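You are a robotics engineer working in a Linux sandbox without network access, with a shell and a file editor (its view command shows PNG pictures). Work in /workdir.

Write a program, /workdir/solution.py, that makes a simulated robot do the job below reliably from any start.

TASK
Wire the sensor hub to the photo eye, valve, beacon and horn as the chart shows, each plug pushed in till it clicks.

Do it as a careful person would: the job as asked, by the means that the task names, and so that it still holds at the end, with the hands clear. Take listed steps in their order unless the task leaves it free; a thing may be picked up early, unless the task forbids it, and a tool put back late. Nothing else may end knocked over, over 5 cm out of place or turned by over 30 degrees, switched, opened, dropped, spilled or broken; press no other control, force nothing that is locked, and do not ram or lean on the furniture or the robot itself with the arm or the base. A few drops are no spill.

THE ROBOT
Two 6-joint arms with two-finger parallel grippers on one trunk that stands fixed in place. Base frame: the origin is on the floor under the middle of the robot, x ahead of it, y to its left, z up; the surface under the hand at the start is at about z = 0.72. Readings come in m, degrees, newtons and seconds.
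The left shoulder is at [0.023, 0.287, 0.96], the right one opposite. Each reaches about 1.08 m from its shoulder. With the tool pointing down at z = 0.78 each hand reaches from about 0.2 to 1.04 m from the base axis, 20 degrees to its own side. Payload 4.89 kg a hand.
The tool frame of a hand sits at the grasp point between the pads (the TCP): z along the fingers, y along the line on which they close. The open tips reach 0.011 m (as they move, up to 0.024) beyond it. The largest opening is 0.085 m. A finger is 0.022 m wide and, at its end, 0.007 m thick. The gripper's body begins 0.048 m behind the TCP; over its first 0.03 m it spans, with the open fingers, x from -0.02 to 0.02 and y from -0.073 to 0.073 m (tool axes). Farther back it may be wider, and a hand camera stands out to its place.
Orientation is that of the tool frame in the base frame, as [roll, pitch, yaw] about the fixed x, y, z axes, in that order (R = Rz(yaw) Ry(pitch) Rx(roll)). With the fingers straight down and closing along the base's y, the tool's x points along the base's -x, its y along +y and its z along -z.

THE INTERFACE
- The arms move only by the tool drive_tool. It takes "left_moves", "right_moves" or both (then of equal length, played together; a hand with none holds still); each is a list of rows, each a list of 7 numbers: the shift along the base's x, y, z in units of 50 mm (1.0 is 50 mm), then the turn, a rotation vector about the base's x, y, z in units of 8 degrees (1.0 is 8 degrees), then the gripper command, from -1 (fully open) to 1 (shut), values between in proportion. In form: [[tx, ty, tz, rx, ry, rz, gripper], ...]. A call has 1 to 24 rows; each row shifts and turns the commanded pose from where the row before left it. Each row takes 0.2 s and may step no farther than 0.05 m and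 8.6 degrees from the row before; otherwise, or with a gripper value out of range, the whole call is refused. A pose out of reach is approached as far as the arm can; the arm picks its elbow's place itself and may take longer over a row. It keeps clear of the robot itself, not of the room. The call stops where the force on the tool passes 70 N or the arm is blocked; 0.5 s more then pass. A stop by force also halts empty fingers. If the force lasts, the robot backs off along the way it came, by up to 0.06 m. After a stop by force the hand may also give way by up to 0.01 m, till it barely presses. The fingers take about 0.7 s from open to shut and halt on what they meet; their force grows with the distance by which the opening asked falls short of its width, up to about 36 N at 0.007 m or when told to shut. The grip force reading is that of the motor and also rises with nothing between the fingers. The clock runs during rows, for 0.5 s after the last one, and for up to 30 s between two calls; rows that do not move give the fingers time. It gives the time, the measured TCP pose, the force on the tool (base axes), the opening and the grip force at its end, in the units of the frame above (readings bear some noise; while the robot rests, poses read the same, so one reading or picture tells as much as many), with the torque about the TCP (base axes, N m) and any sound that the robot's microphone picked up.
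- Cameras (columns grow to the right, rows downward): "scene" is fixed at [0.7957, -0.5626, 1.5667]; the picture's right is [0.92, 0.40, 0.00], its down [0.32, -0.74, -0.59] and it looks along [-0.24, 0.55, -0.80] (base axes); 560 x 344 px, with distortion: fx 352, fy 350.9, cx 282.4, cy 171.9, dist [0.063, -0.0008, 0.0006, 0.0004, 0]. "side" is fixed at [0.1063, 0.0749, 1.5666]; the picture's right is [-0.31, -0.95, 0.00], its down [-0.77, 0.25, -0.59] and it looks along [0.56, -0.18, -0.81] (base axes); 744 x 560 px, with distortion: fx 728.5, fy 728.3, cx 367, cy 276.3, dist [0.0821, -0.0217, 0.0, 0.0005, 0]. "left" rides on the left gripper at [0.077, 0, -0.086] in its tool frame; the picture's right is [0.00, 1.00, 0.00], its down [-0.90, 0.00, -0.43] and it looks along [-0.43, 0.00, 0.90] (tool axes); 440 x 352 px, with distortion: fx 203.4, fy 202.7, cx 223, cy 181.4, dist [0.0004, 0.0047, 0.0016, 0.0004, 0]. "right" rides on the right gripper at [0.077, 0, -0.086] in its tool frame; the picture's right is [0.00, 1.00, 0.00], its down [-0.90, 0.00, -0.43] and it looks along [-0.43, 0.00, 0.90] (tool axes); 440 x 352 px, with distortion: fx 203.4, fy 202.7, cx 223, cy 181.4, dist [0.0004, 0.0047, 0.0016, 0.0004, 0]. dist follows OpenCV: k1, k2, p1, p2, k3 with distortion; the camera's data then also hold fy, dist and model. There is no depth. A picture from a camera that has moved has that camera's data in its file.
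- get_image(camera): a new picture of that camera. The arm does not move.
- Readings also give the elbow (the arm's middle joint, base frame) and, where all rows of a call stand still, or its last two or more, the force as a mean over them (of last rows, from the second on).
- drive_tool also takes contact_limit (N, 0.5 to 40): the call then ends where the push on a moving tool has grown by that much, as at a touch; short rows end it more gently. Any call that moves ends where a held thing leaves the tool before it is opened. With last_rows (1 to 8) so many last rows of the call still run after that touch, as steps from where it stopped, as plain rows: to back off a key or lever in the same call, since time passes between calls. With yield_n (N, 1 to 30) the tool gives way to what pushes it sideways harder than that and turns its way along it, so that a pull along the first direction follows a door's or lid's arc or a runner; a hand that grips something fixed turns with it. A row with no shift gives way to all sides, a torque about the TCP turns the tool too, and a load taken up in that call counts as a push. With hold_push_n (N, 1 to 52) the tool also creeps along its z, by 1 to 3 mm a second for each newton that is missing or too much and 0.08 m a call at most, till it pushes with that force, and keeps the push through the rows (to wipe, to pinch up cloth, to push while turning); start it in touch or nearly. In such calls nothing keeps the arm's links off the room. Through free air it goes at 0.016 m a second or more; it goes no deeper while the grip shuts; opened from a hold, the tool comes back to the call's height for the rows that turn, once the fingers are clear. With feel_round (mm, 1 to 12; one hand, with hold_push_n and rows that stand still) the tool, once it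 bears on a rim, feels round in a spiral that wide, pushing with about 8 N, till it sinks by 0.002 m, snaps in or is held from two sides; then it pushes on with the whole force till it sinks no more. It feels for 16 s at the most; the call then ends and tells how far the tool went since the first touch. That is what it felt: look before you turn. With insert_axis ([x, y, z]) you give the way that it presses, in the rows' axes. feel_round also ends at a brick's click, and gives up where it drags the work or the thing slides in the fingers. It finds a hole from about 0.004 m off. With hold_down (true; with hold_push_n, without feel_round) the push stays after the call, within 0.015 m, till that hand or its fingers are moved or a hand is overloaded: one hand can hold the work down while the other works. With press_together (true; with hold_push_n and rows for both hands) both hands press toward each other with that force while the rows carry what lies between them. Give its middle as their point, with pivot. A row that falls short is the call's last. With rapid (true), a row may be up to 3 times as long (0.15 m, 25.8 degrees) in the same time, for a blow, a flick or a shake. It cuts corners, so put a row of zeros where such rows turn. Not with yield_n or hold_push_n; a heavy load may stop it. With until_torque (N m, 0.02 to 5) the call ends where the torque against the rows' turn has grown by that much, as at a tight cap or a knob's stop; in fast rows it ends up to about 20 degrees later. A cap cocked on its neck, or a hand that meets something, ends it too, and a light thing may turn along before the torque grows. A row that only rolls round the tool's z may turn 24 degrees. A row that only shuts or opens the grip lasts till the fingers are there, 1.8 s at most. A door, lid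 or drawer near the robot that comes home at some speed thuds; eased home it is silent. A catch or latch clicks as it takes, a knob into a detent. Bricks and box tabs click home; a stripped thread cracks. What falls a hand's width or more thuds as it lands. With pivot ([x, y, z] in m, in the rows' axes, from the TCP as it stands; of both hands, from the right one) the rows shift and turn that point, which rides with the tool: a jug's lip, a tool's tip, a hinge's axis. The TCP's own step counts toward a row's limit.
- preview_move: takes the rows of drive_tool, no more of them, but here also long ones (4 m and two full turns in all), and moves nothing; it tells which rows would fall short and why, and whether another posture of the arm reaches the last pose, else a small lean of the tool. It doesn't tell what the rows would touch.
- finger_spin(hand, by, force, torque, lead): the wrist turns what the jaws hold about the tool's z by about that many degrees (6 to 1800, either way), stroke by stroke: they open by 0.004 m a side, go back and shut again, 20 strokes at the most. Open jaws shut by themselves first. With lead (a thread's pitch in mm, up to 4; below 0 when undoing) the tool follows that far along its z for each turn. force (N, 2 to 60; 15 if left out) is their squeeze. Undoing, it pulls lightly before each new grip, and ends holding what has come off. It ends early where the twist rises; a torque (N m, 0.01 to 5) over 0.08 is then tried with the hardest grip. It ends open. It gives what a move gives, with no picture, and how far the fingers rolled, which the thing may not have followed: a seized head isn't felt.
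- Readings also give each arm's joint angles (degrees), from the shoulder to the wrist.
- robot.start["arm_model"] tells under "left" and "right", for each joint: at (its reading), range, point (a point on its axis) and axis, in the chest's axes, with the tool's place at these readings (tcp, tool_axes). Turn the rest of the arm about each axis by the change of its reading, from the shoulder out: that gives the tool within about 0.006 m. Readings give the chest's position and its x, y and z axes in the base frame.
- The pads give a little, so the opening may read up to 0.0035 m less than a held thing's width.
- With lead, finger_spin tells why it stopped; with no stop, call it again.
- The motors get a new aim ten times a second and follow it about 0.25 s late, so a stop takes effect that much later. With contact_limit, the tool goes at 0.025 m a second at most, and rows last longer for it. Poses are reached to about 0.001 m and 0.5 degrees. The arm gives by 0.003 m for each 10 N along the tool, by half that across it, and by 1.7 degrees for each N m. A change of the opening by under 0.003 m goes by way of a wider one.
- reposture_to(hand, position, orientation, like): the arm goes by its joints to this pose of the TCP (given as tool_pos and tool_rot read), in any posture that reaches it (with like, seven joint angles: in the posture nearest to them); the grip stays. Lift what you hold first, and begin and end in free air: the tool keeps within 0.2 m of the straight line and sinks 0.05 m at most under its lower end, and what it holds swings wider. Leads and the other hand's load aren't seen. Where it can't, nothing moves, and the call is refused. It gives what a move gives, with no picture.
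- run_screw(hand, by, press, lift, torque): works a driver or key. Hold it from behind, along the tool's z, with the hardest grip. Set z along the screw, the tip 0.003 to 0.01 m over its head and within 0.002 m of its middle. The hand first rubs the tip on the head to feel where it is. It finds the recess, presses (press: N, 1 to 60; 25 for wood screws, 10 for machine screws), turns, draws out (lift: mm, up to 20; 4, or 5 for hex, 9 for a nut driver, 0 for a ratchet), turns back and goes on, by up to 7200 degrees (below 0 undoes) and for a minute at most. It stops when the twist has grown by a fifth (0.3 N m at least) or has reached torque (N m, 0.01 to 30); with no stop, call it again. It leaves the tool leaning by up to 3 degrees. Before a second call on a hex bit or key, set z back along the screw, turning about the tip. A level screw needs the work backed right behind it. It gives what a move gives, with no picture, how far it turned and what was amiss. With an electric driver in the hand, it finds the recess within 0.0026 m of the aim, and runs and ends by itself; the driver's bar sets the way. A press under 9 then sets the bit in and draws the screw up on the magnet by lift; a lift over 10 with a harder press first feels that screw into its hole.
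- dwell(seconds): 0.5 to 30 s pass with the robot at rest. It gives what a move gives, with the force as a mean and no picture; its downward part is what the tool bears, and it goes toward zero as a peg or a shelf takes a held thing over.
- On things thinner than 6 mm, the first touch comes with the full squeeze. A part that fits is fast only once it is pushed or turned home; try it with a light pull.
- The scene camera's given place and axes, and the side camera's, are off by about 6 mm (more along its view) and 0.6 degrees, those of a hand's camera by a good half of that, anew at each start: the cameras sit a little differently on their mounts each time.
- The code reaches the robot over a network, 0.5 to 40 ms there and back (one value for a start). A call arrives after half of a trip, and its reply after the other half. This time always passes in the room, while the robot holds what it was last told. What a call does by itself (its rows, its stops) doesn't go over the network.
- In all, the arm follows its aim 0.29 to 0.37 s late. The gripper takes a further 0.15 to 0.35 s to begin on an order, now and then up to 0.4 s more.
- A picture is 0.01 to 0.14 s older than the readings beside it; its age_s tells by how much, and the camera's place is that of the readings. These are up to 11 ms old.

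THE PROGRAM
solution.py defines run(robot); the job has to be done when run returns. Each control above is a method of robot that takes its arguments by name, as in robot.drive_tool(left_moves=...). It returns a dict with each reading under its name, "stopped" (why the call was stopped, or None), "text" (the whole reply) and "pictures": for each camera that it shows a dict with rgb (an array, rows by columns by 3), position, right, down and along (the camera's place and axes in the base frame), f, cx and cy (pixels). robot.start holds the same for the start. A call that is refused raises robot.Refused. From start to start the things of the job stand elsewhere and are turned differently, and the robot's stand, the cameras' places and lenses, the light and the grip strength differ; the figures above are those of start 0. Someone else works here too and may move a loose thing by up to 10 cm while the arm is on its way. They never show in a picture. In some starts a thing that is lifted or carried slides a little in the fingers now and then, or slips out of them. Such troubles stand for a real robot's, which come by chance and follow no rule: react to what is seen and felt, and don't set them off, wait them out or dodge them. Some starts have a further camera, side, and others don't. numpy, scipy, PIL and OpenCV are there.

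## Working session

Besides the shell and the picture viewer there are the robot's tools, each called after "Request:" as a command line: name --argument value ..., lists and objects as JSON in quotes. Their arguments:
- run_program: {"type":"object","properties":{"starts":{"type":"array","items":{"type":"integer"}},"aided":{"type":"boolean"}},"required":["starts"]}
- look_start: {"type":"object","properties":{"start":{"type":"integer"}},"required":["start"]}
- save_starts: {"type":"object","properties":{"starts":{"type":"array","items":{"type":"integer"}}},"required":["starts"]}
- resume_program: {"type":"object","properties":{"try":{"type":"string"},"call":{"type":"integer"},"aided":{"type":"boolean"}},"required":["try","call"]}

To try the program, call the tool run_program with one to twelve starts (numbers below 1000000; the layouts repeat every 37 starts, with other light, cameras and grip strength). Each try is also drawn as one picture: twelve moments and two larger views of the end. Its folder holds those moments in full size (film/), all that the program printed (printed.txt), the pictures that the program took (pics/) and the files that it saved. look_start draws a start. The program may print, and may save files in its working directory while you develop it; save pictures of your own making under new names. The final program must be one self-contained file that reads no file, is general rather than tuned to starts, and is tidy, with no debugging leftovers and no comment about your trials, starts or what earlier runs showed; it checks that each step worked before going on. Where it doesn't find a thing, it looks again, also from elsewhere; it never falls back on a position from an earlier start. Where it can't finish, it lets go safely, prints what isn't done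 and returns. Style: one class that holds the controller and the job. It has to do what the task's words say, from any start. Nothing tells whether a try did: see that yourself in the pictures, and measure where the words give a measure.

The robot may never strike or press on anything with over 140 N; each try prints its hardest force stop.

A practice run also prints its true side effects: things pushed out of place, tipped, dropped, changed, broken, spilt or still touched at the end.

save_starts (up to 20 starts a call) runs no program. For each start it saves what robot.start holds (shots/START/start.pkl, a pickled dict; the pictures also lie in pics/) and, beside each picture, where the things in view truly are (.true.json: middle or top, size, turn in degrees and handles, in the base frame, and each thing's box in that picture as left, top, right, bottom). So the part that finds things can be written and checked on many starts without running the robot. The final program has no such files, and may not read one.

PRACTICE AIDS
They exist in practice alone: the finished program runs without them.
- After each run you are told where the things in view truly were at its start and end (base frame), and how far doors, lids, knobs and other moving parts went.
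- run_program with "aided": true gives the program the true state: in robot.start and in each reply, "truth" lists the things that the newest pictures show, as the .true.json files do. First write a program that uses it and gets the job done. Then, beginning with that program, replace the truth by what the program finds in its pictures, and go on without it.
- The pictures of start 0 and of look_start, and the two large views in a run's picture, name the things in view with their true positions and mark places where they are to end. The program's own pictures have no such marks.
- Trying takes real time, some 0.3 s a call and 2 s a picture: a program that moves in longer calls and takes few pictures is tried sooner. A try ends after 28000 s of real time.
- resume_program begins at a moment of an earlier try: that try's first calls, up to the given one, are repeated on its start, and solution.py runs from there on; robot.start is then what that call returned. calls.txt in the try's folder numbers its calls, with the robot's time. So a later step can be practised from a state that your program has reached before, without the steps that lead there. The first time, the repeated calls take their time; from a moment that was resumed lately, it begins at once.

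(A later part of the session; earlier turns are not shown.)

```bash
cd /workdir && sed -n 520,1040p solution.py
```

```text
            seen = np.array([project(view, self.sockets[name]) for view, name, _ in sightings])
            errors = (seen - pixels) / 0.25
            errors /= (1 + (errors ** 2).sum(axis=1, keepdims=True) / 9) ** 0.25
            return np.r_[errors.ravel(), (p[2] - TABLE_Z) / 0.002, p[4:7] / 0.004,
                         p[7:10] / 0.007, p[10:] / 0.0005]

        guess = np.r_[self.origin, heading, self.mount, np.zeros(nominal.size)]
        errors = misfit(least_squares(misfit, guess, x_scale=0.001).x)
        return 0.25 * np.median(np.linalg.norm(errors[:pixels.size].reshape(-1, 2), axis=1))

    def match_row(self, view):
        """Shift and turn the bench frame till all its sockets meet holes in the view."""
        score, points = self.hole_scores(view, SOCKET_HEIGHT * UP, 0.32, 0.06)
        score = cv2.blur(cv2.dilate(np.clip(score, 0, 0.8), np.ones((5, 7), np.uint8)), (3, 3))
        shifts = lattice([-0.045, -0.045, 0], [0.001, 0, 0], [0, 0.0015, 0], 91, 61).reshape(-1, 3)
        sockets = np.array(list(self.sockets.values()))
        best = (-1.0, None, None)
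        for angle in np.arange(-7, 7.1, 0.4):
            rays = shifts[:, None] + sockets @ turn("z", angle).T - view.position
            spots = view.position - rays * (view.position[1] / rays[..., 1:2])
            cells = np.round((spots - points[0, 0]) / 0.0005).astype(int)
            total = score[np.clip(cells[..., 2], 0, score.shape[0] - 1),
                          np.clip(cells[..., 0], 0, score.shape[1] - 1)].sum(axis=1)
            if total.max() > best[0]:
                best = (total.max(), shifts[total.argmax()], angle)
        self.origin = self.origin + self.axes @ best[1]
        self.axes = self.axes @ turn("z", best[2])
        self.place_view(view, self.mount)

    def measure_row(self):
        """Sight the sockets from several sides; returns whether they fit the row."""
        view = self.look_at(SOCKET_HEIGHT * UP, 90, 45, 0.32)
        self.match_row(view)
        sightings = []
        for x, heading, slope, distance in (
                (None, 0, 0, 0), (0.12, 120, 52, 0.21), (0.19, 65, 38, 0.20), (0.0, 90, 33, 0.18),
                (-0.12, 60, 52, 0.21), (-0.19, 115, 40, 0.20)):
            if x is not None:
                view = self.look_at(np.array([x, 0, SOCKET_HEIGHT]), heading, slope, distance)
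            for name, spot in self.sockets.items():
                away = view.position - spot
                if -away[1] > 0.4 * np.linalg.norm(away):
                    pixel = self.hole_in(view, spot, 0.009)
                    if pixel is not None:
                        sightings.append((view, name, pixel))
            if len(sightings) < 5:
                return False
            error = self.fit_row(sightings)
        return len(sightings) >= 16 and error < 0.6

    # -------------------------------------------------------- reading the chart

    def chart_in(self, view):
        """Where the chart's yellow tiles and lines match best: (score, middle of its foot, heading)."""
        tiles = [(x, y) for x in (-0.174, -0.136) for y in (-0.009, 0.021)]
        lines = [(x, 0) for x in (-0.074, -0.045, 0.0, 0.029)]
        blank = [(-0.186, 0.006), (-0.124, 0.018), (-0.155, -0.021), (-0.086, 0), (0.041, 0),
                 (-0.07, 0.009), (-0.07, -0.009), (0.025, 0.009), (0.025, -0.009)]
        marks = np.array([(x, row + y) for row in CHART_ROWS.values() for x, y in tiles + lines + blank])
        signs = np.tile([1] * len(tiles + lines) + [-1] * len(blank), len(CHART_ROWS))
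        yellow = cv2.GaussianBlur(view.cues["cable"], (0, 0), 1.0)
        best = (0.0, np.array([0.0, 0.15, 0.0]), 0.0)
        for step, columns, rows, swings in ((0.004, 101, 71, np.arange(-33, 34, 1.5)),
                                            (0.0007, 21, 21, np.arange(-2, 2.1, 0.25))):
            _, foot, heading = best
            feet = lattice(foot - step * np.array([columns // 2, rows // 2, 0]), [step, 0, 0], [0, step, 0],
                           columns, rows).reshape(-1, 3)
            for angle in heading + swings:
                face = marks @ [direction(angle), direction(angle + 90, CHART_SLOPE)]
                scores = sample(view, yellow, feet[:, None] + face) @ signs / (signs > 0).sum()
                if scores.max() > best[0]:
                    best = (scores.max(), feet[scores.argmax()], angle)
        return best

    def chart_from(self, view):
        """The wiring that the chart gives, or {} if this view leaves a doubt.

        Each row has the colour of its plugs and a device's name, which is told by its length.
        """
        score, foot, heading = self.chart_in(view)
        face = np.array([direction(heading), direction(heading + 90, CHART_SLOPE)])
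        hidden = silhouette(view, [corners(box) for name in (*NAME_LENGTHS, "hub") for box in FITTINGS[name]])
        clear = (view.clear * (1 - hidden)).astype(np.float32)
        levels = np.log(view.rgb.astype(np.float32) + 4)
        colours, misfits = [], []
        for row in CHART_ROWS.values():
            swatches = foot + np.array([[(x, row + y) for x in (-0.11, -0.1, -0.09, 0.045, 0.055, 0.065)]
                                        for y in (0, 0.022)]) @ face
            swatch, paper = np.median(sample(view, levels, swatches), axis=1)
            _, (middle, _), (top, colour) = sorted(zip(swatch - paper, ("red", "green", "blue")))
            colours.append(colour if top - middle > 0.2 else "white")
            start = foot + np.array([NAME_START, row]) @ face
            strip = lattice(start, 0.001 * face[0], 0.002 * face[1], 100, 12)
            grey = sample(view, levels, strip).mean(axis=2)
            ink = ndimage.grey_closing(ramp(grey[-1] - grey[:7].min(axis=0), 0.2, 0.5), 7)
            known = ndimage.minimum_filter1d(sample(view, clear, strip).min(axis=0), 7)
            misfits.append({name: known @ abs(ink - (0.001 * np.arange(100) < length))
                            for name, length in NAME_LENGTHS.items()})
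        (best, names), (second, _), *_ = sorted(
            (sum(misfit[name] for misfit, name in zip(misfits, names)), names)
            for names in permutations(NAME_LENGTHS))
        if score < 0.3 or len(set(colours)) < len(colours) or best > 30 or second < best + 6:
            return {}
        return dict(zip(colours, zip(CHART_ROWS, names)))

    def read_chart(self):
        """Look at the chart behind the devices, from other sides if need be; returns whether it was read."""
        for x, heading, slope, distance in CHART_VIEWS:
            self.chart = self.chart_from(self.look_at(np.array([x, 0.21, 0.14]), heading, slope, distance))
            if self.chart:
                return True
        return False

    # ------------------------------------------------------- finding the leads

    def add_cues(self, view):
        """Per pixel, how much it looks like each part of a lead, and whether that tells."""
        rgb = view.rgb.astype(np.float32)
        bench = lattice([-0.34, -0.29, 0], [0.005, 0, 0], [0, 0.005, 0], 132, 56)
        seen = sample(view, view.clear.astype(np.float32), bench) > 0.99
        wood = np.median(sample(view, rgb, bench)[seen] if seen.any() else rgb[view.clear > 0], axis=0)
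        red, green, blue = np.log(rgb / wood + 0.04).transpose(2, 0, 1)
        warm, yellow, light = red - green, green - blue, (red + green + blue) / 3
        cues = {"red": ramp(warm, 0.15, 0.65) * ramp(yellow, 0.35, 0.15),
                "green": ramp(-warm, 0.15, 0.5) * ramp(yellow, -0.2, -0.05),
                "blue": ramp(-yellow, 0.25, 0.6) * ramp(-warm, 0.1, 0.25),
                "white": (ramp(-yellow, 0.04, 0.17) * ramp(-yellow, 0.5, 0.38)
                          * ramp(warm, 0.15, 0.05) * ramp(light, -0.15, 0.25)),
                "boot": (ramp(light, -0.45, -0.95) * ramp(abs(warm + 0.1), 0.4, 0.25)
                         * ramp(abs(yellow + 0.1), 0.4, 0.25)),
                "cable": ramp(yellow, 0.15, 0.55) * ramp(abs(warm), 0.35, 0.22)}
        view.known, view.cues = {}, {}
        seated = silhouette(view, [corners(box) for box in self.seated_boxes()])
        for part, cue in cues.items():
            alike = seated | silhouette(view, [corners(box) for name in LOOKALIKES[part]
                                               for box in FITTINGS[name]])
            known = view.clear * (1 - cv2.dilate(alike, np.ones((3, 3), np.uint8)))
            view.known[part] = known.astype(np.float32)
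            view.cues[part] = (cue * known).astype(np.float32)

    def plan_of(self, views, part, height):
        """A cue seen from above at a height, weighted toward the near and steep views."""
        points = lattice([*PLAN_CORNER, height], [PLAN_CELL, 0, 0], [0, PLAN_CELL, 0], *PLAN_SHAPE[::-1])
        total = weight = 0
        for view in views:
            distance = np.linalg.norm(points - view.position, axis=2)
            trust = (0.2 / distance) ** 4 * (view.position[2] / distance) ** 8
            total = total + trust * sample(view, view.cues[part], points)
            weight = weight + trust * sample(view, view.known[part], points)
        return (total / np.maximum(weight, 1e-12)).astype(np.float32)

    def least_match(self):
        """How well a plug must match to be heeded; less will do when searches have found nothing."""
        return 0.4 * 0.7 ** self.blanks

    def may_lie(self, plug):
        """Whether a loose plug could be there: on the bench, and not inside a device."""
        inside = any(y > -0.002 and min(abs(x - along) for along in SOCKETS.values()) < 0.025
                     for x, y, _ in (plug.centre, plug.centre + NUT_END * plug.axis))
        return inland(plug.centre) > 0.002 and plug.centre[1] < BOX_DEPTH and not inside

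    def plugs_in(self, view, colour):
        """The plugs of a colour that lie on the bench in a view, the best match first."""
        plan = self.plan_of([view], colour, PLUG_RADIUS)
        blobs = cv2.GaussianBlur(plan, (0, 0), 4) - cv2.GaussianBlur(plan, (0, 0), 14)
        peaks = (blobs >= cv2.dilate(blobs, np.ones((21, 21), np.uint8))) & (blobs > 0.2)
        pattern = [  # weight, part, places along and across a plug
            (1.0, colour, [(x, y) for x in (-0.009, -0.003, 0.003, 0.009) for y in (-0.003, 0.003)]),
            (-1.0, colour, [(x, y) for x in (-0.009, 0, 0.009) for y in (-0.014, 0.014)]
             + [(-0.02, 0), (-0.026, 0), (0.038, 0)]),
            (1.0, "boot", [(x, 0) for x in (-0.015, -0.0175, -0.02)]),
            (0.5, "cable", [(x, 0) for x in (-0.027, -0.031, -0.035)])]
        cues = {part: view.cues[part] + 0.3 * (1 - view.known[part]) for part in ("boot", "cable")}
        cues[colour] = view.cues[colour]
        shifts = lattice([-0.009, -0.009, 0], [0.0015, 0, 0], [0, 0.0015, 0], 13, 13).reshape(-1, 3)
        headings = np.arange(0, 360, 10)
        turns = turn("z", headings[:, None]).transpose(0, 2, 1)
        plugs = []
        spots = sorted(zip(-blobs[peaks], *np.nonzero(peaks)))[:12]
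        for _, row, column in spots:
            centres = np.append(PLAN_CORNER + PLAN_CELL * np.array([column, row]), PLUG_RADIUS) + shifts
            score = 0
            for weight, part, places in pattern:
                turned = np.c_[places, np.zeros(len(places))] @ turns
                points = (centres[:, None, None] + turned).reshape(-1, len(places), 3)
                score = score + weight * sample(view, cues[part], points).mean(axis=1)
            i, j = divmod(score.argmax(), len(headings))
            if score.max() > 0.35 + self.least_match():
                plug = self.fit_plug([view], colour, centres[i], headings[j], spread=(0.02, 0.0005, 0.5))
                if plug.match > self.least_match() and self.may_lie(plug) and all(
                        np.linalg.norm(plug.centre - other.centre) > 0.012 for other in plugs):
                    plugs.append(plug)
        return sorted(plugs, key=lambda plug: -plug.match)

    def plug_pixels(self, view, colour, centre, axis):
        """Rays round a plug in a view, with their cues and weights for each part."""
        ends = project(view, [centre + (BOOT_END + 0.004) * axis, centre + BODY_HALF * axis])
        scale = view.lens[0, 0] / np.linalg.norm(centre - view.position)
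        mask = np.zeros(view.clear.shape, np.uint8)
        cv2.line(mask, *(tuple(end) for end in np.clip(np.round(ends), -999, 999).astype(int).tolist()),
                 1, int(0.027 * scale) + 2)
        inside = np.nonzero(mask & view.clear)
        if len(inside[0]) < 30:
            return None
        cues = np.array([view.cues[part][inside] for part in ("cable", "boot", colour)])
        weights = np.array([view.known[part][inside] for part in ("cable", "boot", colour)])
        weights[1:] *= 1 - cues[0]
        return SimpleNamespace(eye=view.position, rays=rays_of(view, np.c_[inside[::-1]]),
                               pixel=1 / scale, cues=cues, weights=weights * [[0.7], [0.5], [1.0]])

    def fit_plug(self, views, colour, centre, heading, pitch=0.0, spread=(0.02, 0.01, 15.0)):
        """Fit a plug to views. Spread is the doubt in the guess: level, in height and in pitch."""
        guess = np.r_[centre, heading, pitch]
        doubt = np.array([spread[0], spread[0], spread[1], 1000 * spread[0], spread[2]])

        def compare(p, patch, blur):
            *parts, nose = plug_cover(patch.eye, patch.rays, p[:3], direction(*p[3:]),
                                      blur * patch.pixel)
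            weights = patch.weights * (1 - np.outer([0, 1, colour == "white"], nose))
            return weights * parts, weights * patch.cues

        def misfit(p, patches, blur):
            return np.concatenate([np.subtract(*compare(p, patch, blur)).ravel() for patch in patches]
                                  + [0.7 * (p - guess) / doubt])

        p = guess
        for blur in (1.0, 0.45):
            patches = [self.plug_pixels(view, colour, p[:3], direction(*p[3:])) for view in views]
            patches = [patch for patch in patches if patch]
            p = least_squares(misfit, p, args=(patches, blur), x_scale=[0.001] * 3 + [3, 3],
                              max_nfev=15, xtol=1e-4, ftol=1e-3).x
        matches = []
        for patch in patches:
            model, cues = compare(p, patch, blur)
            _, boot, body = 2 * (model * cues).sum(axis=1) / ((model ** 2 + cues ** 2).sum(axis=1) + 0.5)
            _, boot_seen, seen = model.sum(axis=1) * patch.pixel ** 2 / (4 * BODY_HALF * PLUG_RADIUS)
            boot = max(boot, 0.5 * ramp(boot_seen, 0.08, 0.03))
            matches.append(body ** 2 * np.sqrt(boot) * ramp(seen, 0.15, 0.4))
        match = np.mean(matches) if matches else 0.0
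        return SimpleNamespace(colour=colour, centre=p[:3], heading=p[3], pitch=p[4],
                               axis=direction(*p[3:]), match=float(match))

    def look_near(self, spot, heading, slopes, distances=(0.185, 0.21, 0.24)):
        """A close view of a spot, from as near this heading as the arm and the fittings allow."""
< truncated lines 245-276 >
...]) < wanted and plug.match > self.least_match() and all(
                        np.linalg.norm(plug.centre - other.centre) > 0.014
                        or abs(wrap(plug.heading - other.heading)) > 40 for other in loose[colour]):
                    loose[colour].append(plug)
        return loose

    def inspect(self, plug):
        """The plug as close views show it, whether two of them agree on it, and those views."""
        side = 70 * np.sign(wrap(90 - plug.heading) or 1)
        views, sights = [], []
        for swing in (side, 0, -side):
            views.append(self.look_near(plug.centre, plug.heading + swing,
                                        (48, 58, 68) if swing else (68, 58, 48)))
            near = [(np.linalg.norm(other.centre - plug.centre), other, views[-1])
                    for other in self.plugs_in(views[-1], plug.colour)]
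            sights += [sight[1:] for sight in sorted(near, key=lambda sight: sight[0])[:1] if sight[0] < 0.04]
            if len(sights) == 2:
                break
        else:
            return (sights[0][0] if sights else plug), False, views
        (first, one), (second, two) = sights
        rays = first.centre - one.position, second.centre - two.position
        steps = np.linalg.lstsq(np.c_[rays[0], -rays[1]], two.position - one.position, rcond=None)[0]
        found = self.fit_plug([one, two], plug.colour, two.position + steps[1] * rays[1], second.heading)
        height_doubt = 0.0032 if plug.colour == "white" else 0.0023
        if found.centre[2] < PLUG_RADIUS + height_doubt and abs(found.pitch) < 8:
            found = self.fit_plug([one, two], plug.colour, np.append(found.centre[:2], PLUG_RADIUS),
                                  found.heading, spread=(0.02, 0.00002, 0.02))
        return (found, True, views) if found.match > 0.4 else (second, False, views)

    def covered(self, plug, views):
        """Whether a cable lies across the plug's body."""
        across = np.cross(UP, plug.axis)
        top = lattice(plug.centre + PLUG_RADIUS * UP - 0.012 * plug.axis - 0.003 * across,
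                      0.003 * across, 0.001 * plug.axis, 3, 25)
        return all(sample(view, view.cues["cable"], top).max() > 0.5 for view in views)

    def trace(self, cables, plug):
        """Points along the cable behind a plug, 5 mm apart, in a plan of the cables."""
        ridge = cv2.GaussianBlur(cables, (0, 0), 1.5)
        paths = (plug.centre + BOOT_END * plug.axis)[None, None]
        headings, scores = np.array([plug.heading + 180]), np.zeros(1)
        bends = np.array([-15, -8, -3, 0, 3, 8, 15])
        for _ in range(34):
            turned = (headings[:, None] + bends).ravel()
            angles = np.radians(turned)
            ends = paths[:, -1].repeat(len(bends), axis=0) + 0.005 * np.c_[
                np.cos(angles), np.sin(angles), 0 * angles]
            totals = (scores[:, None] - 0.002 * bends ** 2).ravel() + on_plan(ridge, ends)
            order = np.argsort(-totals)
            keys = np.round(np.c_[ends[order, :2] / 0.001, turned[order] / 4])
            kept = order[np.sort(np.unique(keys, axis=0, return_index=True)[1])[:120]]
            paths = np.concatenate([paths[kept // len(bends)], ends[kept, None]], axis=1)
            headings, scores = turned[kept], totals[kept]
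        return paths[0] * [1, 1, 0]

    def passes_under(self, view, path, index):
        """Whether a cable is shaded about a point of its path, as it is under another."""
        along = direction(bearing(path[index + 2] - path[max(index - 2, 0)]))
        across = np.cross(UP, along)
        start = path[index] - 0.005 * min(index, 3) * along - 0.002 * across
        strip = lattice(start, 0.0005 * across, 0.0005 * along, 9, 61)
        yellow = np.float32(view.rgb[..., 1] * (view.cues["cable"] > 0.5))
        light = max((sample(view, yellow, strip + height * UP).max(axis=1)
                     for height in (0.003, 0.007, 0.011, 0.016)), key=np.sum)
        beside = np.minimum(np.maximum.accumulate(light), np.maximum.accumulate(light[::-1])[::-1])
        return (light < 0.85 * beside).any()

    def lies_on(self, plug, lead, views):
        """Whether a plug's end of its cable lies on a lead, so near that it would be carried off on it."""
        spine = plug.centre * [1, 1, 0] + np.outer(np.arange(NUT_END, BOOT_END, -0.005), plug.axis)
        line = np.vstack([spine, self.trace(lead.cables, plug)[:22]])
        meetings = np.flatnonzero(np.linalg.norm(lead.path[:15, None] - line, axis=2).min(axis=1) < 0.004)
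        steepest = min(views, key=lambda view: view.axes[2] @ UP)
        return len(meetings) > 0 and self.passes_under(steepest, lead.path, meetings[0])

    def neighbours(self, plug, views, others):
        """The other loose plugs; those near this one as close views show them."""
        near = [other for some in self.loose_in(views).values() for other in some
                if np.linalg.norm(other.centre - plug.centre) < 0.09
                and (other.colour != plug.colour or np.linalg.norm(other.centre - plug.centre) > 0.03)]
        near = [self.fit_plug(views, other.colour, other.centre, other.heading, spread=(0.02, 0.002, 3.0))
                for other in near]
        near = [other for other in near if other.match > 0.25]
        return near + [other for other in others
                       if all(seen.colour != other.colour or np.linalg.norm(seen.centre - other.centre) > 0.03
                              for seen in near)]

    def room_among(self, plugs, taken=0):
        """A plan of the distance to the nearest plug, or to what else is taken."""
        taken = np.zeros(PLAN_SHAPE, np.uint8) + taken
        for plug, (ends, width) in product(plugs, (((-0.019, 0), 0.009), ((-0.006, 0.016), 0.014),
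                                                   ((0, 0.029), 0.005))):
            draw_on_plan(taken, plug.centre + np.outer(ends, plug.axis), width, 1)
        return np.minimum(cv2.distanceTransform(1 - taken, cv2.DIST_L2, 5) * PLAN_CELL, 0.1)

    def lead_of(self, plug, views, others):
        """The cable behind a plug: its path, and plans of all cables and of the room beside it."""
        cables = self.plan_of(views, "cable", 0.003)
        path = self.trace(cables, plug)
        taken = (cables > 0.4).astype(np.uint8)
        draw_on_plan(taken, path, 0.009, 0)
        taken = cv2.morphologyEx(taken, cv2.MORPH_OPEN, np.ones((2, 2), np.uint8))
        return SimpleNamespace(path=path, cables=cables, room=self.room_among(others, taken),
                               plug_room=self.room_among(others))

    def overhang(self, views):
        """A stand-in plug where a cable runs over an edge of the table, or None."""
        cables = cv2.GaussianBlur(self.plan_of(views, "cable", 0.003), (0, 0), 1)
        corner = np.append(TABLE_CORNER + 0.008, 0)
        best = (0.0, None, None)
        for outward, edge in ((270, lattice(corner, [0.002, 0, 0], 0, 380, 1)[0]),
                              (180, lattice(corner, [0, 0.002, 0], 0, 160, 1)[0])):
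            tries = np.array([self.tried("haul", spot, 0.02) for spot in edge])
            for heading in range(outward - 70, outward + 71, 5):
                stretches = edge[:, None] - np.outer(np.linspace(0, 0.035, 8), direction(heading))
                scores = on_plan(cables, stretches).mean(axis=1)
                scores *= (scores > 0.5) * 0.8 ** tries * (1 - abs(heading - outward) / 250)
                if scores.max() > best[0]:
                    best = (scores.max(), edge[scores.argmax()], heading)
        _, spot, heading = best
        if spot is None:
            return None
        return SimpleNamespace(spot=spot, centre=spot - BOOT_END * direction(heading), heading=heading,
                               axis=direction(heading))

    # ---------------------------------------------------------------- planning

    def seated_boxes(self):
        return [(SOCKETS[name] - PLUG_RADIUS, SOCKETS[name] + PLUG_RADIUS, -0.045, 0,
                 SOCKET_HEIGHT - PLUG_RADIUS, SOCKET_HEIGHT + PLUG_RADIUS) for name in self.wired]

    def gap(self, points, seated=True):
        """Least distance from points to the fittings and seated plugs, or to what is under them."""
        boxes = np.array([box for boxes in FITTINGS.values() for box in boxes]
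                         + (self.seated_boxes() if seated else []))
        boxes[:, 4] = -1
        near = np.all((boxes[:, 0::2] < points.max(axis=0) + 0.03)
                      & (boxes[:, 1::2] > points.min(axis=0) - 0.03), axis=1)
        outside = np.maximum(boxes[near, 0::2] - points[:, None], points[:, None] - boxes[near, 1::2])
        return np.linalg.norm(np.maximum(outside, 0), axis=2).min(initial=0.03)

    def clearance(self, place, axes, opening=PLUG_OPENING):
        return self.gap(place + hand_points(opening) @ axes.T)

    def tip_height(self, place, axes, opening):
        return (place + hand_points(opening) @ axes.T)[:, 2].min()

    def retreat(self, centre, heading):
        """How far back a plug must go before its nose can rise clear of cables and fittings."""
        nose = centre + np.outer([0.0, BODY_HALF, PIN_END], direction(heading))
        return next((step for step in (0.018, 0.03)
                     if self.gap(nose - step * direction(heading)) > 0.012), 0.045)

    def brink(self, centres, axes):
        """How near plugs are to sliding off the table, from 0 to 1."""
        ahead = centres + 0.06 * axes + 0.02
        return ramp(inland(np.minimum(centres, ahead)), 0.06, 0.03)

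    def seat_pose(self, socket, offset, lean, rolls=(0, 10, -10, 20, -20, 30, -30)):
        """Tool pose that seats a plug held at this offset and lean, or None."""
        poses = []
        for roll in rolls:
            axes = attitude(90, lean, roll)
            place = self.sockets[socket] - SEATED * INWARD - axes @ offset
            margin = self.arm_margin(place + 0.005 * INWARD, axes)
            if margin > 0.012 and self.clearance(place, axes) > 0.001:
                poses.append(SimpleNamespace(place=place, axes=axes, roll=roll, margin=margin))
                if margin > 0.03:
                    break
        return max(poses, key=lambda pose: pose.margin, default=None)

    def plug_grip(self, plug, socket, others):
        """Tool pose that takes a plug by its body so that it can be seated, or None.

        A plug that lies on a cable is taken deeper, in case it drops off as the fingers come.
        """
        if 2 * self.tried("take", plug.centre, 0.008) > self.tried("draw", plug.centre, 0.008):
            return None
        across = np.cross(UP, plug.axis)
        fingers = plug.centre + np.array([x * plug.axis + y * across for x in (-0.009, 0, 0.009)
                                          for y in (-0.015, 0.015)])
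        for other in others:
            spine = other.centre + np.outer(np.linspace(-0.018, 0.02, 9), other.axis)
            if np.linalg.norm((fingers[:, None] - spine)[..., :2], axis=2).min() < 0.010:
                return None
        grips = []
        ahead = FINGER_REACH - np.clip(plug.centre[2] - 0.0045, 0.006, 0.010)
        for lean in LEANS:
            seat = self.seat_pose(socket, ahead * UP, lean)
            for roll in (0, 7, -7, 14, -14) if seat else ():
                axes = attitude(plug.heading, plug.pitch + lean, roll)
                place = plug.centre - ahead * axes[:, 2]
                short = max(0.001 - self.tip_height(place, axes, PLUG_OPENING), 0)
                place = place - short * axes[:, 2]
                margin = min(self.arm_margin(place, axes), self.arm_margin(place + 0.07 * UP, axes))
                if short < 0.004 and margin > 0.012:
                    gap = self.clearance(place, axes)
                    cost = (short / 0.003 + abs(lean - 8) / 30 + ramp(gap, 0.006, 0.0)
                            + ramp(min(margin, seat.margin), 0.035, 0.012))
                    if gap > 0.002:
                        grips.append(SimpleNamespace(place=place, axes=axes, cost=cost, roll=roll,
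                                                     lean=plug.pitch + lean, opening=PLUG_OPENING))
        return min(grips, key=lambda grip: grip.cost, default=None)

    def plug_holds(self, plug, lead, doubt):
        """The places on a plug where it could be held, each with what speaks against it."""
        across = np.cross(UP, plug.axis)
        holds = []
        for (lever, opening), aside in product(PLUG_HOLDS, (0, 0.0015, -0.0015)):
            spot = plug.centre - lever * plug.axis + aside * across
            reach = (opening / 2 + 0.0035) * across
            pads = lattice(spot - 0.009 * plug.axis - reach, reach, 0.003 * plug.axis, 3, 7)
            cost = (doubt + 0.1 * abs(lever) + abs(aside) + 0.1 * self.tried("hold", spot, 0.008)
                    + 0.3 * ramp(on_plan(lead.plug_room, pads[:, ::2]).min(), 0.006, 0.001)
                    + 0.08 * ramp(on_plan(lead.room, pads[:, ::2]).min(), 0.0055, 0.001)
                    + 0.08 * ramp(on_plan(lead.room, pads[:, 1]).min(), 0.003, 0.0))
            holds.append(SimpleNamespace(cost=cost, spot=spot, along=plug.heading, lever=lever,
                                         opening=opening, on_plug=True))
        return [hold for hold in holds if hold.spot[2] > 0.002]

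    def cable_holds(self, lead, opening):
        """The places on a cable where it could be held, each with what speaks against it."""
        holds = []
        for index in np.arange(3, len(lead.path) - 3, 0.25):
            first = int(index)
            spot = lead.path[first] + (index - first) * (lead.path[first + 1] - lead.path[first])
            stretch = lead.path[first - 2:first + 3]
            cost = (0.005 * index + 0.1 * self.tried("hold", spot, 0.012)
                    + 0.15 * ramp(on_plan(lead.room, stretch).min() - opening / 2, 0.009, -0.003))
            if on_plan(lead.cables, stretch).mean() > 0.3:
                holds.append(SimpleNamespace(cost=cost, spot=spot, along=bearing(stretch[0] - stretch[-1]),
                                             lever=0.005 * index - BOOT_END, opening=opening, on_plug=False))
        return holds

    def grips_for(self, holds):
        """The best tool poses that reach any of these holds, in order."""
        options = [(hold.cost + 0.001 * (lean + abs(skew)), hold, hold.along + flip + skew, lean)
                   for hold in holds for flip, lean in product((0, 180), (0, 8, 15))
                   for skew in ((0, 8, -8) if hold.on_plug else (0, 8, -8, 16, -16, 26, -26))]
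        grips = []
        for cost, hold, heading, lean in sorted(options, key=lambda option: option[0]):
            if any(cost > grip.cost + 0.03 for grip in grips):
                break
            axes = attitude(heading, lean)
            place = hold.spot - (FINGER_REACH - 0.005) * axes[:, 2]
```

```bash
cd /workdir && sed -n 1040,1330p solution.py
```

```text
            place = hold.spot - (FINGER_REACH - 0.005) * axes[:, 2]
            place[2] += max(0.001 * hold.on_plug - self.tip_height(place, axes, hold.opening), 0)
            if min(self.arm_margin(place, axes), self.arm_margin(place + 0.1 * UP, axes)) > 0.008:
                gap = self.clearance(place, axes, hold.opening)
                if gap > 0.002:
                    grip = SimpleNamespace(**vars(hold), place=place, axes=axes, heading=heading, lean=lean)
                    grip.cost = cost + 0.08 * ramp(gap, 0.006, 0.002)
                    grips.append(grip)
        return sorted(grips, key=lambda grip: grip.cost)

    def trapped_length(self, plug, lead, lever):
        """How far a lead must slide to get its part before a hold out from under seated plugs."""
        line = np.vstack([plug.centre + np.outer(np.arange(PIN_END, BOOT_END, -0.005), plug.axis), lead.path])
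        line = line[:int((lever + PIN_END) / 0.005)]
        under = [index for index, (x, y, _) in enumerate(line)
                 if y > -SEATED_REACH and any(abs(x - SOCKETS[name]) < 0.01 for name in self.wired)]
        return 0.005 * max(under) + 0.01 if under else 0.0

    def free_places(self, plug, lead, laid, lever):
        """Places and headings where a plug would lie easy to take, the best first.

        The far end of the traced cable is to stay where it is, a seated end is not
        to be pulled on by a hand this far behind the plug, and the plug is to point
        a way from which the wrist can turn it to its socket. Each new draw from the
        same spot goes farther.
        """
        places = lattice([-0.28, -0.24, PLUG_RADIUS], [0.01, 0, 0], [0, 0.01, 0], 55, 15).reshape(-1, 3)
        away = (places - lead.path[-1]) * [1, 1, 0]
        length, headings = np.linalg.norm(away, axis=1), laid + wrap(bearing(away) - laid)
        pointing = direction(headings, 0 * headings).T
        spines = places[:, None] + pointing[:, None] * np.linspace(-0.04, 0.035, 6)[:, None]
        shift = np.linalg.norm(places - plug.centre, axis=1)
        least_shift = 0.035 * min(self.tried("draw", plug.centre, 0.025), 3)
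        slack = np.linalg.norm(plug.centre - lead.path[-1]) - length
        twist = headings - bearing(places - self.shoulder())
        cost = (shift + 0.2 * ramp(on_plan(lead.room, spines), 0.028, 0.0).mean(axis=1)
                + 0.1 * ramp(on_plan(lead.room, spines).min(axis=1), 0.022, 0.005)
                + 0.3 * ramp(shift, least_shift, 0.0) + 0.4 * np.maximum(slack - 0.02, 0)
                + 2 * np.maximum(-slack, 0) + 0.001 * abs(headings - laid)
                + 0.2 * self.brink(places, pointing) + 0.6 * ramp(abs(twist), 130, 150)
                + 10 * ramp(length, 0.08, 0.04))
        lever = max(lever, 0.0)
        for name in self.wired.intersection(self.chart[plug.colour]):
            span = np.linalg.norm(places - self.sockets[name] + SEATED_REACH * INWARD, axis=1)
            tether = np.hypot(span - (1 - LAYING_STROKE) * lever, lift_for(lever) - SOCKET_HEIGHT)
            cost += 10 * np.maximum(tether + lever + 0.03 - CABLE_LENGTH, 0)
        for i in np.argsort(cost)[:400]:
            axes = attitude(headings[i], 15)
            place = places[i] - 0.018 * axes[:, 2]
            if (abs(wrap(twist[i])) < 150 and self.arm_margin(place, axes) > 0.02
                    and self.clearance(place, axes) > 0.012):
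                yield places[i], headings[i]

    def shift_plan(self, grips, places):
        """A grip and how it brings its plug to one of the places, or None."""
        for (centre, heading), grip in product(places, grips[:12]):
            swing = wrap(heading - grip.along)
            axes = turn("z", swing) @ grip.axes
            spot = centre * [1, 1, grip.on_plug] - grip.lever * direction(heading)
            goal = spot + turn("z", swing) @ (grip.place - grip.spot)
            stroke = LAYING_STROKE * grip.lever * direction(heading) * (not grip.on_plug)
            turned = self.unwrapped(goal, grip.heading + swing) - self.unwrapped(grip.place, grip.heading)
            if (abs(turned - swing) < 1 and self.arm_margin(goal + stroke + 0.1 * UP, axes) > 0.005
                    and min(self.clearance(goal + step, axes, grip.opening) for step in (0, stroke)) > 0.004):
                return SimpleNamespace(grip=grip, swing=swing, goal=goal, axes=axes, stroke=stroke)
        return None

    def sockets_for(self, plugs, colour):
        """(plug, socket, laid heading)s for the loose plugs of a lead.

        The lead's left end goes to the left socket. The laid heading is
        unwrapped so that turning the plug from it to 90 leaves no loop.
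        """
        def awkward(left, right):
            chord = bearing(right.centre - left.centre)
            return abs(chord) + 0.3 * (abs(wrap(chord - left.heading - 180) - 90)
                                       + abs(wrap(right.heading - chord) - 90))

        sockets = sorted(self.chart[colour], key=SOCKETS.get)
        if len(plugs) == 2:
            ends = min(plugs, plugs[::-1], key=lambda ends: awkward(*ends))
        elif plugs:
            on_left = sockets[1] in self.wired or (sockets[0] not in self.wired and plugs[0].axis[0] < 0)
            ends = [plugs[0], None] if on_left else [None, plugs[0]]
        else:
            return []
        left, right = (self.sockets[name] if end is None else end.centre for end, name in zip(ends, sockets))
        chord = bearing(right - left)
        return [(end, name, straight + wrap(end.heading - straight))
                for end, name, straight in zip(ends, sockets, (chord + 180, chord)) if end is not None]

    def loops(self, plug, socket, laid):
        """Whether the wrist would have to turn a plug the wrong way round to its socket."""
        return (abs(self.unwrapped(plug.centre, plug.heading) - laid) > 180
                and self.tried("turn", self.sockets[socket]) < 2)

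    def tasks_for(self, loose):
        """Each loose plug with its socket and whether it is only in the way, the most urgent first.

        Leads near the devices come first, since seated plugs would trap them;
        of a lead's ends, the one that pulls it on the way rather than pushes it.
        """
        tasks = []
        for colour, ends in loose.items():
            pairs = self.sockets_for(ends, colour)
            for plug, socket, laid in pairs:
                others = [other for some in loose.values() for other in some if other is not plug]
                free = not self.loops(plug, socket, laid) and self.plug_grip(plug, socket, others) is not None
                cost = (0.6 * self.setbacks[socket] + (0.0 if free else 0.5)
                        - 5.0 * ramp(max(end.centre[1] for end in ends), -0.2, 0.0)
                        - 1.5 * self.brink(plug.centre, plug.axis)
                        - 0.8 * len(self.wired.intersection(self.chart[colour]))
                        - 1.25 * sum(np.linalg.norm(end.centre - self.sockets[socket])
                                     - np.linalg.norm(plug.centre - self.sockets[name])
                                     for end, name, _ in pairs if end is not plug))
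                tasks.append(SimpleNamespace(cost=cost, plug=plug, socket=socket, laid=laid,
                                             free=free, aside=False))
        tasks.sort(key=lambda task: task.cost)
        for task in tasks[1:] if tasks and tasks[0].free else ():
            x, y, _ = task.plug.centre
            task.aside = (abs(x - SOCKETS[tasks[0].socket]) < 0.05 and y > -SEATED_REACH
                          and self.setbacks[task.socket] < 4)
        return sorted(tasks, key=lambda task: not task.aside)

    # ---------------------------------------------------------------- handling

    def let_go(self, opening):
        """Ease off, open the fingers and lift them clear, giving way to what hangs on them.

        Once up they open wide, which drops a cable that has jammed between them.
        """
        place, axes = self.pose()
        if np.linalg.norm(self.force()) > 3:
            self.move(place, axes)
        self.set_opening(opening)
        for wider in (0.012, 0.024, 0.036, 0.012):
            clear = place - 0.02 * axes[:, 2]
            if not self.follow([(clear, axes), (np.append(clear[:2], max(clear[2], 0.12)), axes)],
                               contact_limit=3, pace=0.02):
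                break
            pull = self.force()
            place = self.pose()[0] + 0.01 * pull / max(np.linalg.norm(pull), 0.1)
            self.move(place, axes, contact_limit=3, pace=0.005)
            place = self.pose()[0]
            if self.clearance(place, axes, opening + wider) > 0.002:
                self.set_opening(opening + wider)
        self.set_opening(0.05)
        self.opening[self.hand] = PLUG_OPENING

    def come_down(self, grip, heading, roll, opening, beyond):
        """Lower the open fingers to a grip, feeling the way; returns how far they stay short."""
        self.set_opening(opening)
        free = grip.place - 0.02 * grip.axes[:, 2]
        below = self.pose()[0] * [1, 1, 0]
        low = self.clearance(free, grip.axes, opening) > 0.012 and self.gap(below[None]) > 0.029
        self.travel(free + 0.035 * UP, heading, grip.lean, roll, over=0.09 if low else 0.125)
        if not self.move(free, grip.axes, contact_limit=5, pace=0.01):
            self.move(grip.place + beyond * grip.axes[:, 2], grip.axes, contact_limit=3, pace=0.003)
        return (grip.place - self.pose()[0]) @ grip.axes[:, 2]

    def squeeze(self):
        """Shut the fingers in steps; returns False as soon as they ride up on what they meet."""
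        resting = self.force()[2]
        for opening in (*np.arange(self.opening[self.hand] - 0.006, 0.007, -0.004), 0.0):
            self.set_opening(opening)
            if self.force()[2] > resting + 8:
                return False
        return True

    def take_plug(self, plug, grip, room):
        """Grip a plug; returns its offset and lean in the hand, or None."""
        self.come_down(grip, plug.heading, grip.roll, PLUG_OPENING, 0.0)
        place, axes = self.pose()
        depth = FINGER_REACH - (plug.centre - place) @ axes[:, 2]
        if depth > 0.001:
            if self.squeeze() and 0.0115 < self.width() < 0.016:
                place, axes = self.pose()
                axis = plug.axis @ axes
                return SimpleNamespace(colour=plug.colour, offset=(plug.centre - place) @ axes * [1, 0, 1],
                                       lean=np.degrees(np.arctan2(axis[2], -axis[0])))
        elif depth > -0.004:
            self.nudge(plug, room)
        self.attempts.append((plug.centre, "take"))
        self.let_go(PLUG_OPENING)
        return None

    def nudge(self, plug, room):
        """Cage a plug with fingers that a cable holds up, and slide it to where there is room."""
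        place, axes = self.pose()
        place[2] += 0.0008
        across = np.cross(UP, plug.axis)
        beside = lattice(plug.centre - 0.011 * plug.axis - 0.015 * across,
                         0.03 * across, 0.011 * plug.axis, 2, 3)
        shifts = [step * across for step in (0.014, -0.014, 0.02, -0.02, 0.028, -0.028)
                  if self.clearance(place + step * across, axes) > 0.003
                  and self.arm_margin(place + step * across, axes) > 0.012]
        if shifts:
            shift = max(shifts, key=lambda shift: np.minimum(on_plan(room, beside + shift), 0.014).mean()
                        - 0.05 * np.linalg.norm(shift))
            self.move(place, axes)
            self.set_opening(0.016)
            self.move(place + shift, axes, contact_limit=4, pace=0.004)

    def carry(self, hold, grip, socket):
        """Bring the held plug before its socket; returns the pose that seats it, or None."""
        seat = self.seat_pose(socket, hold.offset, hold.lean)
        if seat is None:
            return None
        place, axes = self.pose()
        heading = self.heading()
        stroke = self.free_stroke(grip, heading + 180, self.retreat(place + axes @ hold.offset, heading))
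        back = place - stroke * direction(heading)
        high = 0.08
        poses = [(back + 0.004 * UP, axes), (np.append(back[:2], high), axes)]
        if self.follow(poses, contact_limit=6, pace=0.02):
            return None
        if self.travel(seat.place - 0.04 * INWARD + 0.02 * UP, 90, hold.lean, seat.roll, over=high,
                       contact_limit=6):
            return None
        if self.move(seat.place - 0.019 * INWARD, seat.axes, contact_limit=6, pace=0.01, rest=2):
            return None
        return seat if self.width() > 0.0115 else None

    def push_home(self, hold, socket, seat):
        """Push the plug into the socket before it; returns whether it clicked.

        A pin that misses is felt into the hole. If it then sticks, the hand is
        swung about the pin's tip till the plug lies along the socket's axis.
        """
        self.sounds = ""
        self.move(seat.place + 0.007 * INWARD, seat.axes, contact_limit=20, pace=0.002)
        if "snap" not in self.sounds:
            place, axes = self.pose()
            self.move(place - 0.002 * INWARD, axes)
            self.drive([(np.zeros(3), np.zeros(3))] * 10, hold_push_n=20, feel_round=8,
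                       insert_axis=(self.axes @ INWARD).tolist())
            self.aim[self.hand] = self.measured(self.hand)
        off = self.pose()[0] - seat.place
        rise = -off @ attitude(90, 0, seat.roll)[:, 2]
        for part in (0.8, 0.4, 1.2) if off[1] > -0.008 else ():
            tilt = np.degrees(np.arctan(part * rise / PIN_END))
            level = self.seat_pose(socket, hold.offset, hold.lean + tilt, [seat.roll])
            if level and "snap" not in self.sounds:
                place = level.place + off * [1, 0, 1] + part * rise * attitude(90, 0, seat.roll)[:, 2]
                self.move(place + (off[1] - 0.002) * INWARD, level.axes, contact_limit=15, pace=0.002)
                self.move(place + 0.007 * INWARD, level.axes, contact_limit=20, pace=0.002)
        return "snap" in self.sounds and "pop" not in self.sounds

    def put_down(self):
        """Lay the held plug on the bench in front of the devices."""
        place, axes = self.pose()
        if self.width() > 0.003:
            if place[1] > -0.09:
                self.move(place - 0.02 * INWARD, axes, contact_limit=8, pace=0.01)
                self.move(np.array([place[0], -0.1, place[2] + 0.01]), axes, contact_limit=8, pace=0.02)
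            place, axes = self.pose()
            place[2] -= self.tip_height(place, axes, PLUG_OPENING) - 0.002
            self.move(place, axes, contact_limit=3, pace=0.005)
        self.let_go(PLUG_OPENING)

    def plug_in(self, plug, grip, socket, room):
        """Take a plug and seat it; returns whether it clicked."""
        hold = self.take_plug(plug, grip, room)
        if hold is None:
            return False
        seat = self.carry(hold, grip, socket)
        if seat and self.push_home(hold, socket, seat):
            self.let_go(PLUG_OPENING)
            self.wired.add(socket)
            self.blanks = 0
            self.setbacks = {name: 0.3 * count for name, count in self.setbacks.items()}
            return True
        self.put_down()
        return False

    def take_seated(self, socket, crept=0.0):
        """Grip a plug in its socket; returns the pose at which it is home, or None."""
        for lean in LEANS:
            seat = self.seat_pose(socket, (FINGER_REACH - 0.006) * UP, lean)
            if seat:
                break
        else:
            return None
        grip = SimpleNamespace(place=seat.place - crept * INWARD, axes=seat.axes, lean=lean)
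        if self.come_down(grip, 90, seat.roll, PLUG_OPENING, 0.0) < 0.005 and self.squeeze():
            return seat
        self.let_go(PLUG_OPENING)
        return None

    def press_again(self, socket, crept):
        """Push a plug home that has crept out of its socket by this much."""
```

```bash
cd /workdir && sed -n 1330,1610p solution.py
```

```text
        """Push a plug home that has crept out of its socket by this much."""
        self.wired.discard(socket)
        seat = self.take_seated(socket, crept)
        if seat:
            self.move(seat.place + 0.009 * INWARD, seat.axes, contact_limit=20, pace=0.002)
            self.let_go(PLUG_OPENING)
        self.wired.add(socket)

    def lay_anew(self, socket, empty):
        """Unplug a lead's seated end, lift the lead clear by it and lay it out along the row."""
        self.attempts.append((self.sockets[socket], "unplug"))
        self.wired.discard(socket)
        self.popped, self.blanks, self.setbacks[empty] = True, 0, 0.0
        seat = self.take_seated(socket)
        if seat is None:
            return
        out = seat.place - 0.025 * INWARD
        if self.move(out, seat.axes, contact_limit=30, pace=0.005):
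            self.let_go(PLUG_OPENING)
            return
        self.follow([(out + 0.09 * UP, seat.axes), (HANGING_PLACE, attitude(15, 25))], contact_limit=5)
        self.move(LAYING_PLACE + 0.07 * UP, attitude(0, 8), contact_limit=9)
        self.move(LAYING_PLACE, attitude(0, 8), contact_limit=5)
        self.put_down()

    def take_hold(self, grip):
        """Grip a lead to shift it; returns whether it is between the fingers."""
        short = self.come_down(grip, grip.heading, 0, grip.opening, 0.0 if grip.on_plug else 0.0015)
        if short < 0.0055 and self.squeeze() and 0.002 < self.width() < grip.opening - 0.005:
            return True
        self.attempts.append((grip.spot, "hold"))
        self.let_go(grip.opening)
        return False

    def lay_down(self, grip, goal=None):
        """Set the held lead down at a pose, or else where the hand is, and let go."""
        place, axes = goal or self.pose()
        low = place - (self.tip_height(place, axes, grip.opening) - 0.004) * UP
        self.move(low, axes, contact_limit=4, pace=0.01)
        self.let_go(grip.opening)

    def free_stroke(self, grip, heading, length):
        """How far the hand can go from a grip along a heading, just over the table."""
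        for stroke in np.arange(0.005, length + 0.005, 0.005):
            place = grip.place + 0.006 * UP + stroke * direction(heading)
            if (self.clearance(place, grip.axes, grip.opening) < 0.0025
                    or self.arm_margin(place, grip.axes) < 0.005):
                return stroke - 0.005
        return length

    def slide_out(self, grip, length):
        """Pull a lead back along the table, so that its plug passes under the seated ones."""
        back = grip.along + 180
        strokes = {swing: self.free_stroke(grip, back + swing, length) for swing in range(-80, 81, 10)}
        swing = max(strokes, key=lambda swing: strokes[swing] * (1 - abs(swing) / 200
                                                                 - 0.3 * direction(back + swing)[1]))
        stroke = strokes[swing]
        if not self.take_hold(grip):
            return False
        place = self.pose()[0] + 0.006 * UP
        stopped = self.follow([(place, grip.axes), (place + stroke * direction(back + swing), grip.axes)],
                              contact_limit=5, pace=0.01)
        self.lay_down(grip)
        if stopped or stroke < 0.02:
            self.attempts.append((grip.spot, "hold"))
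        return not stopped

    def draw_out(self, plug, lead, laid, holds):
        """Shift a plug that can't be seated from where it lies into the open, by one of the holds."""
        repeats = min(self.tried("draw", plug.centre, 0.025), 2)
        self.attempts.append((plug.centre, "draw"))
        caught = self.trapped_length(plug, lead, 0.08)
        for hold in holds:
            hold.cost += 0.15 * (hold.lever + PIN_END < caught)
        grips = self.grips_for(holds)
        if not grips:
            return False
        trapped = self.trapped_length(plug, lead, grips[0].lever)
        places = islice(self.free_places(plug, lead, laid, grips[0].lever), 40)
        plan = None if trapped else self.shift_plan(grips, places)
        if plan is None:
            return self.slide_out(grips[0], max(trapped + 0.03, 0.06))
        grip = plan.grip
        if not self.take_hold(grip):
            return False
        place = self.pose()[0] + 0.006 * UP
        retreat = (self.retreat(plug.centre, plug.heading) + 0.015 * repeats if grip.on_plug
                   else np.clip(0.6 * grip.lever, 0.05, 0.1))
        back = place - self.free_stroke(grip, grip.along + 180, retreat) * direction(grip.along)
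        high = max(place[2], FINGER_REACH + lift_for(grip.lever))
        start, end = (np.append(point[:2], high) for point in (back, plan.goal + plan.stroke))
        poses = [(start + part * (end - start), turn("z", part * plan.swing) @ grip.axes)
                 for part in np.linspace(0, 1, 12)]
        if min(self.clearance(*pose, grip.opening) for pose in poses) < 0.003:
            start[2] = end[2] = high = max(high, 0.125)
        way = (place, back, start) if inland(plug.centre) > 0 else (place + 0.04 * UP, start)
        stopped = (self.follow([(point, grip.axes) for point in way], contact_limit=5, pace=0.02)
                   or self.travel(end, grip.heading + plan.swing, grip.lean, over=high, contact_limit=5))
        if stopped:
            self.attempts.append((grip.spot, "hold"))
        self.lay_down(grip, None if stopped else (plan.goal, plan.axes))
        return not stopped

    def haul_in(self, views, loose):
        """Bring a lead that hangs over the table's edge back onto it; returns whether one was seen."""
        end = self.overhang(views)
        others = [plug for some in loose.values() for plug in some]
        if (end is None or self.tried("haul", end.spot, 0.1) > 2 + 2 * self.blanks
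                or any(np.linalg.norm(plug.centre - end.centre) < 0.05 for plug in others)):
            return False
        views = views + [self.look_near(end.centre - 0.06 * end.axis, end.heading, (68, 58, 48))]
        end = self.overhang(views) or end
        self.attempts.append((end.spot, "haul"))
        lead = self.lead_of(end, views, others)
        holds = self.cable_holds(lead, HAULING_OPENING)
        for hold in holds:
            hold.cost += hold.lever
            hold.lever += HANGING_LENGTH
        end.centre = end.centre + HANGING_LENGTH * end.axis
        placed = self.wired.union(socket for colour, some in loose.items()
                                  for _, socket, _ in self.sockets_for(some, colour))
        end.colour, socket = next((colour, name) for colour, names in self.chart.items()
                                  for name in names if name not in placed)
        straight = 180 * (socket == min(self.chart[end.colour], key=SOCKETS.get))
        self.draw_out(end, lead, straight + wrap(end.heading - straight), holds)
        return True

    # ----------------------------------------------------------------- the job

    def find_row(self):
        """Set the bench frame on the row of devices; returns whether it was found.

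        If the first pictures don't show it, the hand looks round from high up.
        """
        self.hand = "left"
        self.park()
        self.hand = "right"
        pictures = list(self.robot.start["pictures"].values())
        for heading in (None, 0, 40, -40):
            if heading is not None:
                self.park()
                self.origin, self.axes = np.array([0.0, 0.0, TABLE_Z]), np.eye(3)
                self.mount = np.zeros(6)
                self.sockets = {name: np.array([x, 0.0, SOCKET_HEIGHT]) for name, x in SOCKETS.items()}
                self.travel(np.array([0.42, -0.1, 0.40]), heading, 35, rest=2)
                pictures = [self.robot.get_image(camera=camera)["pictures"][camera]
                            for camera in ("right", "scene")]
            score, origin, along = max(map(self.row_in, pictures), key=lambda match: match[0])
            if score > 2.7:
                self.origin, self.axes = origin, turn("z", along)
                if self.measure_row():
                    return True
        return False

    def check_seats(self):
        """Look at the sockets; returns whether every plug was home.

        A plug that has left counts as loose again; one that stands proud,
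        or was not heard to click, is pressed home.
        """
        expected, self.wired, self.popped = self.wired, set(), False
        views = [self.look_at(np.array([x, -SEATED, SOCKET_HEIGHT]), 90, 70, 0.21) for x in (0.2, 0.0, -0.2)]
        crept = {}
        for colour, sockets in self.chart.items():
            for socket in sockets:
                centre = self.sockets[socket] - SEATED * INWARD
                view = min(views, key=lambda view: abs(view.position[0] - centre[0]))
                plug = self.fit_plug([view], colour, centre, 90, spread=(0.005, 0.0003, 1))
                x, y, _ = plug.centre - centre
                if plug.match > 0.3 and abs(x) < 0.007 and -0.012 < y < 0.004 and abs(plug.heading - 90) < 20:
                    crept[socket] = -y
        self.wired = set(crept)
        proud = [socket for socket in crept if (crept[socket] > SEAT_PLAY or socket not in expected)
                 and self.tried("press", self.sockets[socket]) < 2]
        for socket in proud:
            self.attempts.append((self.sockets[socket], "press"))
            self.press_again(socket, crept[socket])
        return len(crept) == len(SOCKETS) and not proud

    def attend(self, tasks, views):
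        """Seat the first task's plug, or else bring it where it can be taken.

        An end of another lead that lies on top of it is seen to instead.
        """
        task, *later = tasks
        plug, sure, close = self.inspect(task.plug)
        others = self.neighbours(plug, close, [other.plug for other in later])
        lead = self.lead_of(plug, views + close, others)
        for upper in later if sure and self.tried("wait", plug.centre) < 2 else ():
            if upper.plug.colour != plug.colour and self.lies_on(upper.plug, lead, close):
                self.attempts.append((plug.centre, "wait"))
                upper.aside = plug.centre[1] > -SEATED_REACH
                self.attend(sorted(tasks, key=lambda other: other is not upper), views)
                return
        laid = task.laid + wrap(plug.heading - task.laid)
        grip = None
        if not sure:
            self.attempts.append((task.plug.centre, "look"))
        elif self.loops(plug, task.socket, laid):
            self.attempts.append((self.sockets[task.socket], "turn"))
        elif not task.aside and not self.covered(plug, close):
            grip = self.plug_grip(plug, task.socket, others)
        if grip:
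            setback = 0 if self.plug_in(plug, grip, task.socket, lead.room) else 1
        else:
            holds = self.plug_holds(plug, lead, 0.0 if sure else 0.06) + self.cable_holds(lead, CABLE_OPENING)
            setback = 0.25 if self.draw_out(plug, lead, laid, holds) else 1
        self.setbacks[task.socket] += setback

    def advance(self):
        """Look over the bench and do the next step."""
        views = []
        for stations in (OVERVIEWS, SEARCH_VIEWS):
            views += self.survey(stations)
            if self.popped:
                return
            loose = self.loose_in(views)
            found = sum(map(len, loose.values()))
            if len(self.wired) + found == len(SOCKETS):
                break
            if self.haul_in(views, loose):
                return
            if found and self.searched == self.wired:
                break
            self.searched = set(self.wired) if stations is SEARCH_VIEWS else self.searched
        if found:
            self.attend(self.tasks_for(loose), views)
        else:
            self.blanks += 1
            self.check_seats()

    def stranded(self):
        """The full and the empty socket of a lead whose loose plug can't be found or got at, or None."""
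        for ends in self.chart.values():
            for seated, empty in (ends, ends[::-1]):
                if (seated in self.wired and empty not in self.wired
                        and self.setbacks[empty] + 4 * self.blanks >= 8
                        and self.tried("unplug", self.sockets[seated]) < 2):
                    return seated, empty
        return None

    def wire(self):
        """Go on till a last look shows every plug home, or nothing more can be done."""
        self.set_opening(PLUG_OPENING)
        for _ in range(MOST_STEPS):
            if self.popped or len(self.wired) == len(SOCKETS):
                if self.check_seats():
                    return
            elif self.stranded():
                self.lay_anew(*self.stranded())
            elif self.blanks == len(SEARCH_SWINGS):
                return
            else:
                self.advance()

    def work(self):
        """Do the whole job, leave the hands clear and say what came of it."""
        try:
            if not self.find_row():
                print("The row of devices was not found.")
            elif not self.read_chart():
                print("The chart could not be read.")
            else:
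                self.wire()
        except self.robot.Refused as refusal:
            print(f"A move was refused: {refusal}")
            self.aim[self.hand] = self.measured(self.hand)
            self.let_go(PLUG_OPENING)
        self.park()
        missing = [name for name in SOCKETS if name not in self.wired]
        print(f"Not done: no plug in {', '.join(missing)}." if missing else "All eight plugs clicked home.")


def run(robot):
    Wiring(robot).work()
```

```bash
cd /workdir && cp solution.py clean_A.py && rm -rf src_A && cp -r src src_A && md5sum solution.py
```

```text
eddae7589c503655e8fc4a08fe5f1a1a  solution.py
```

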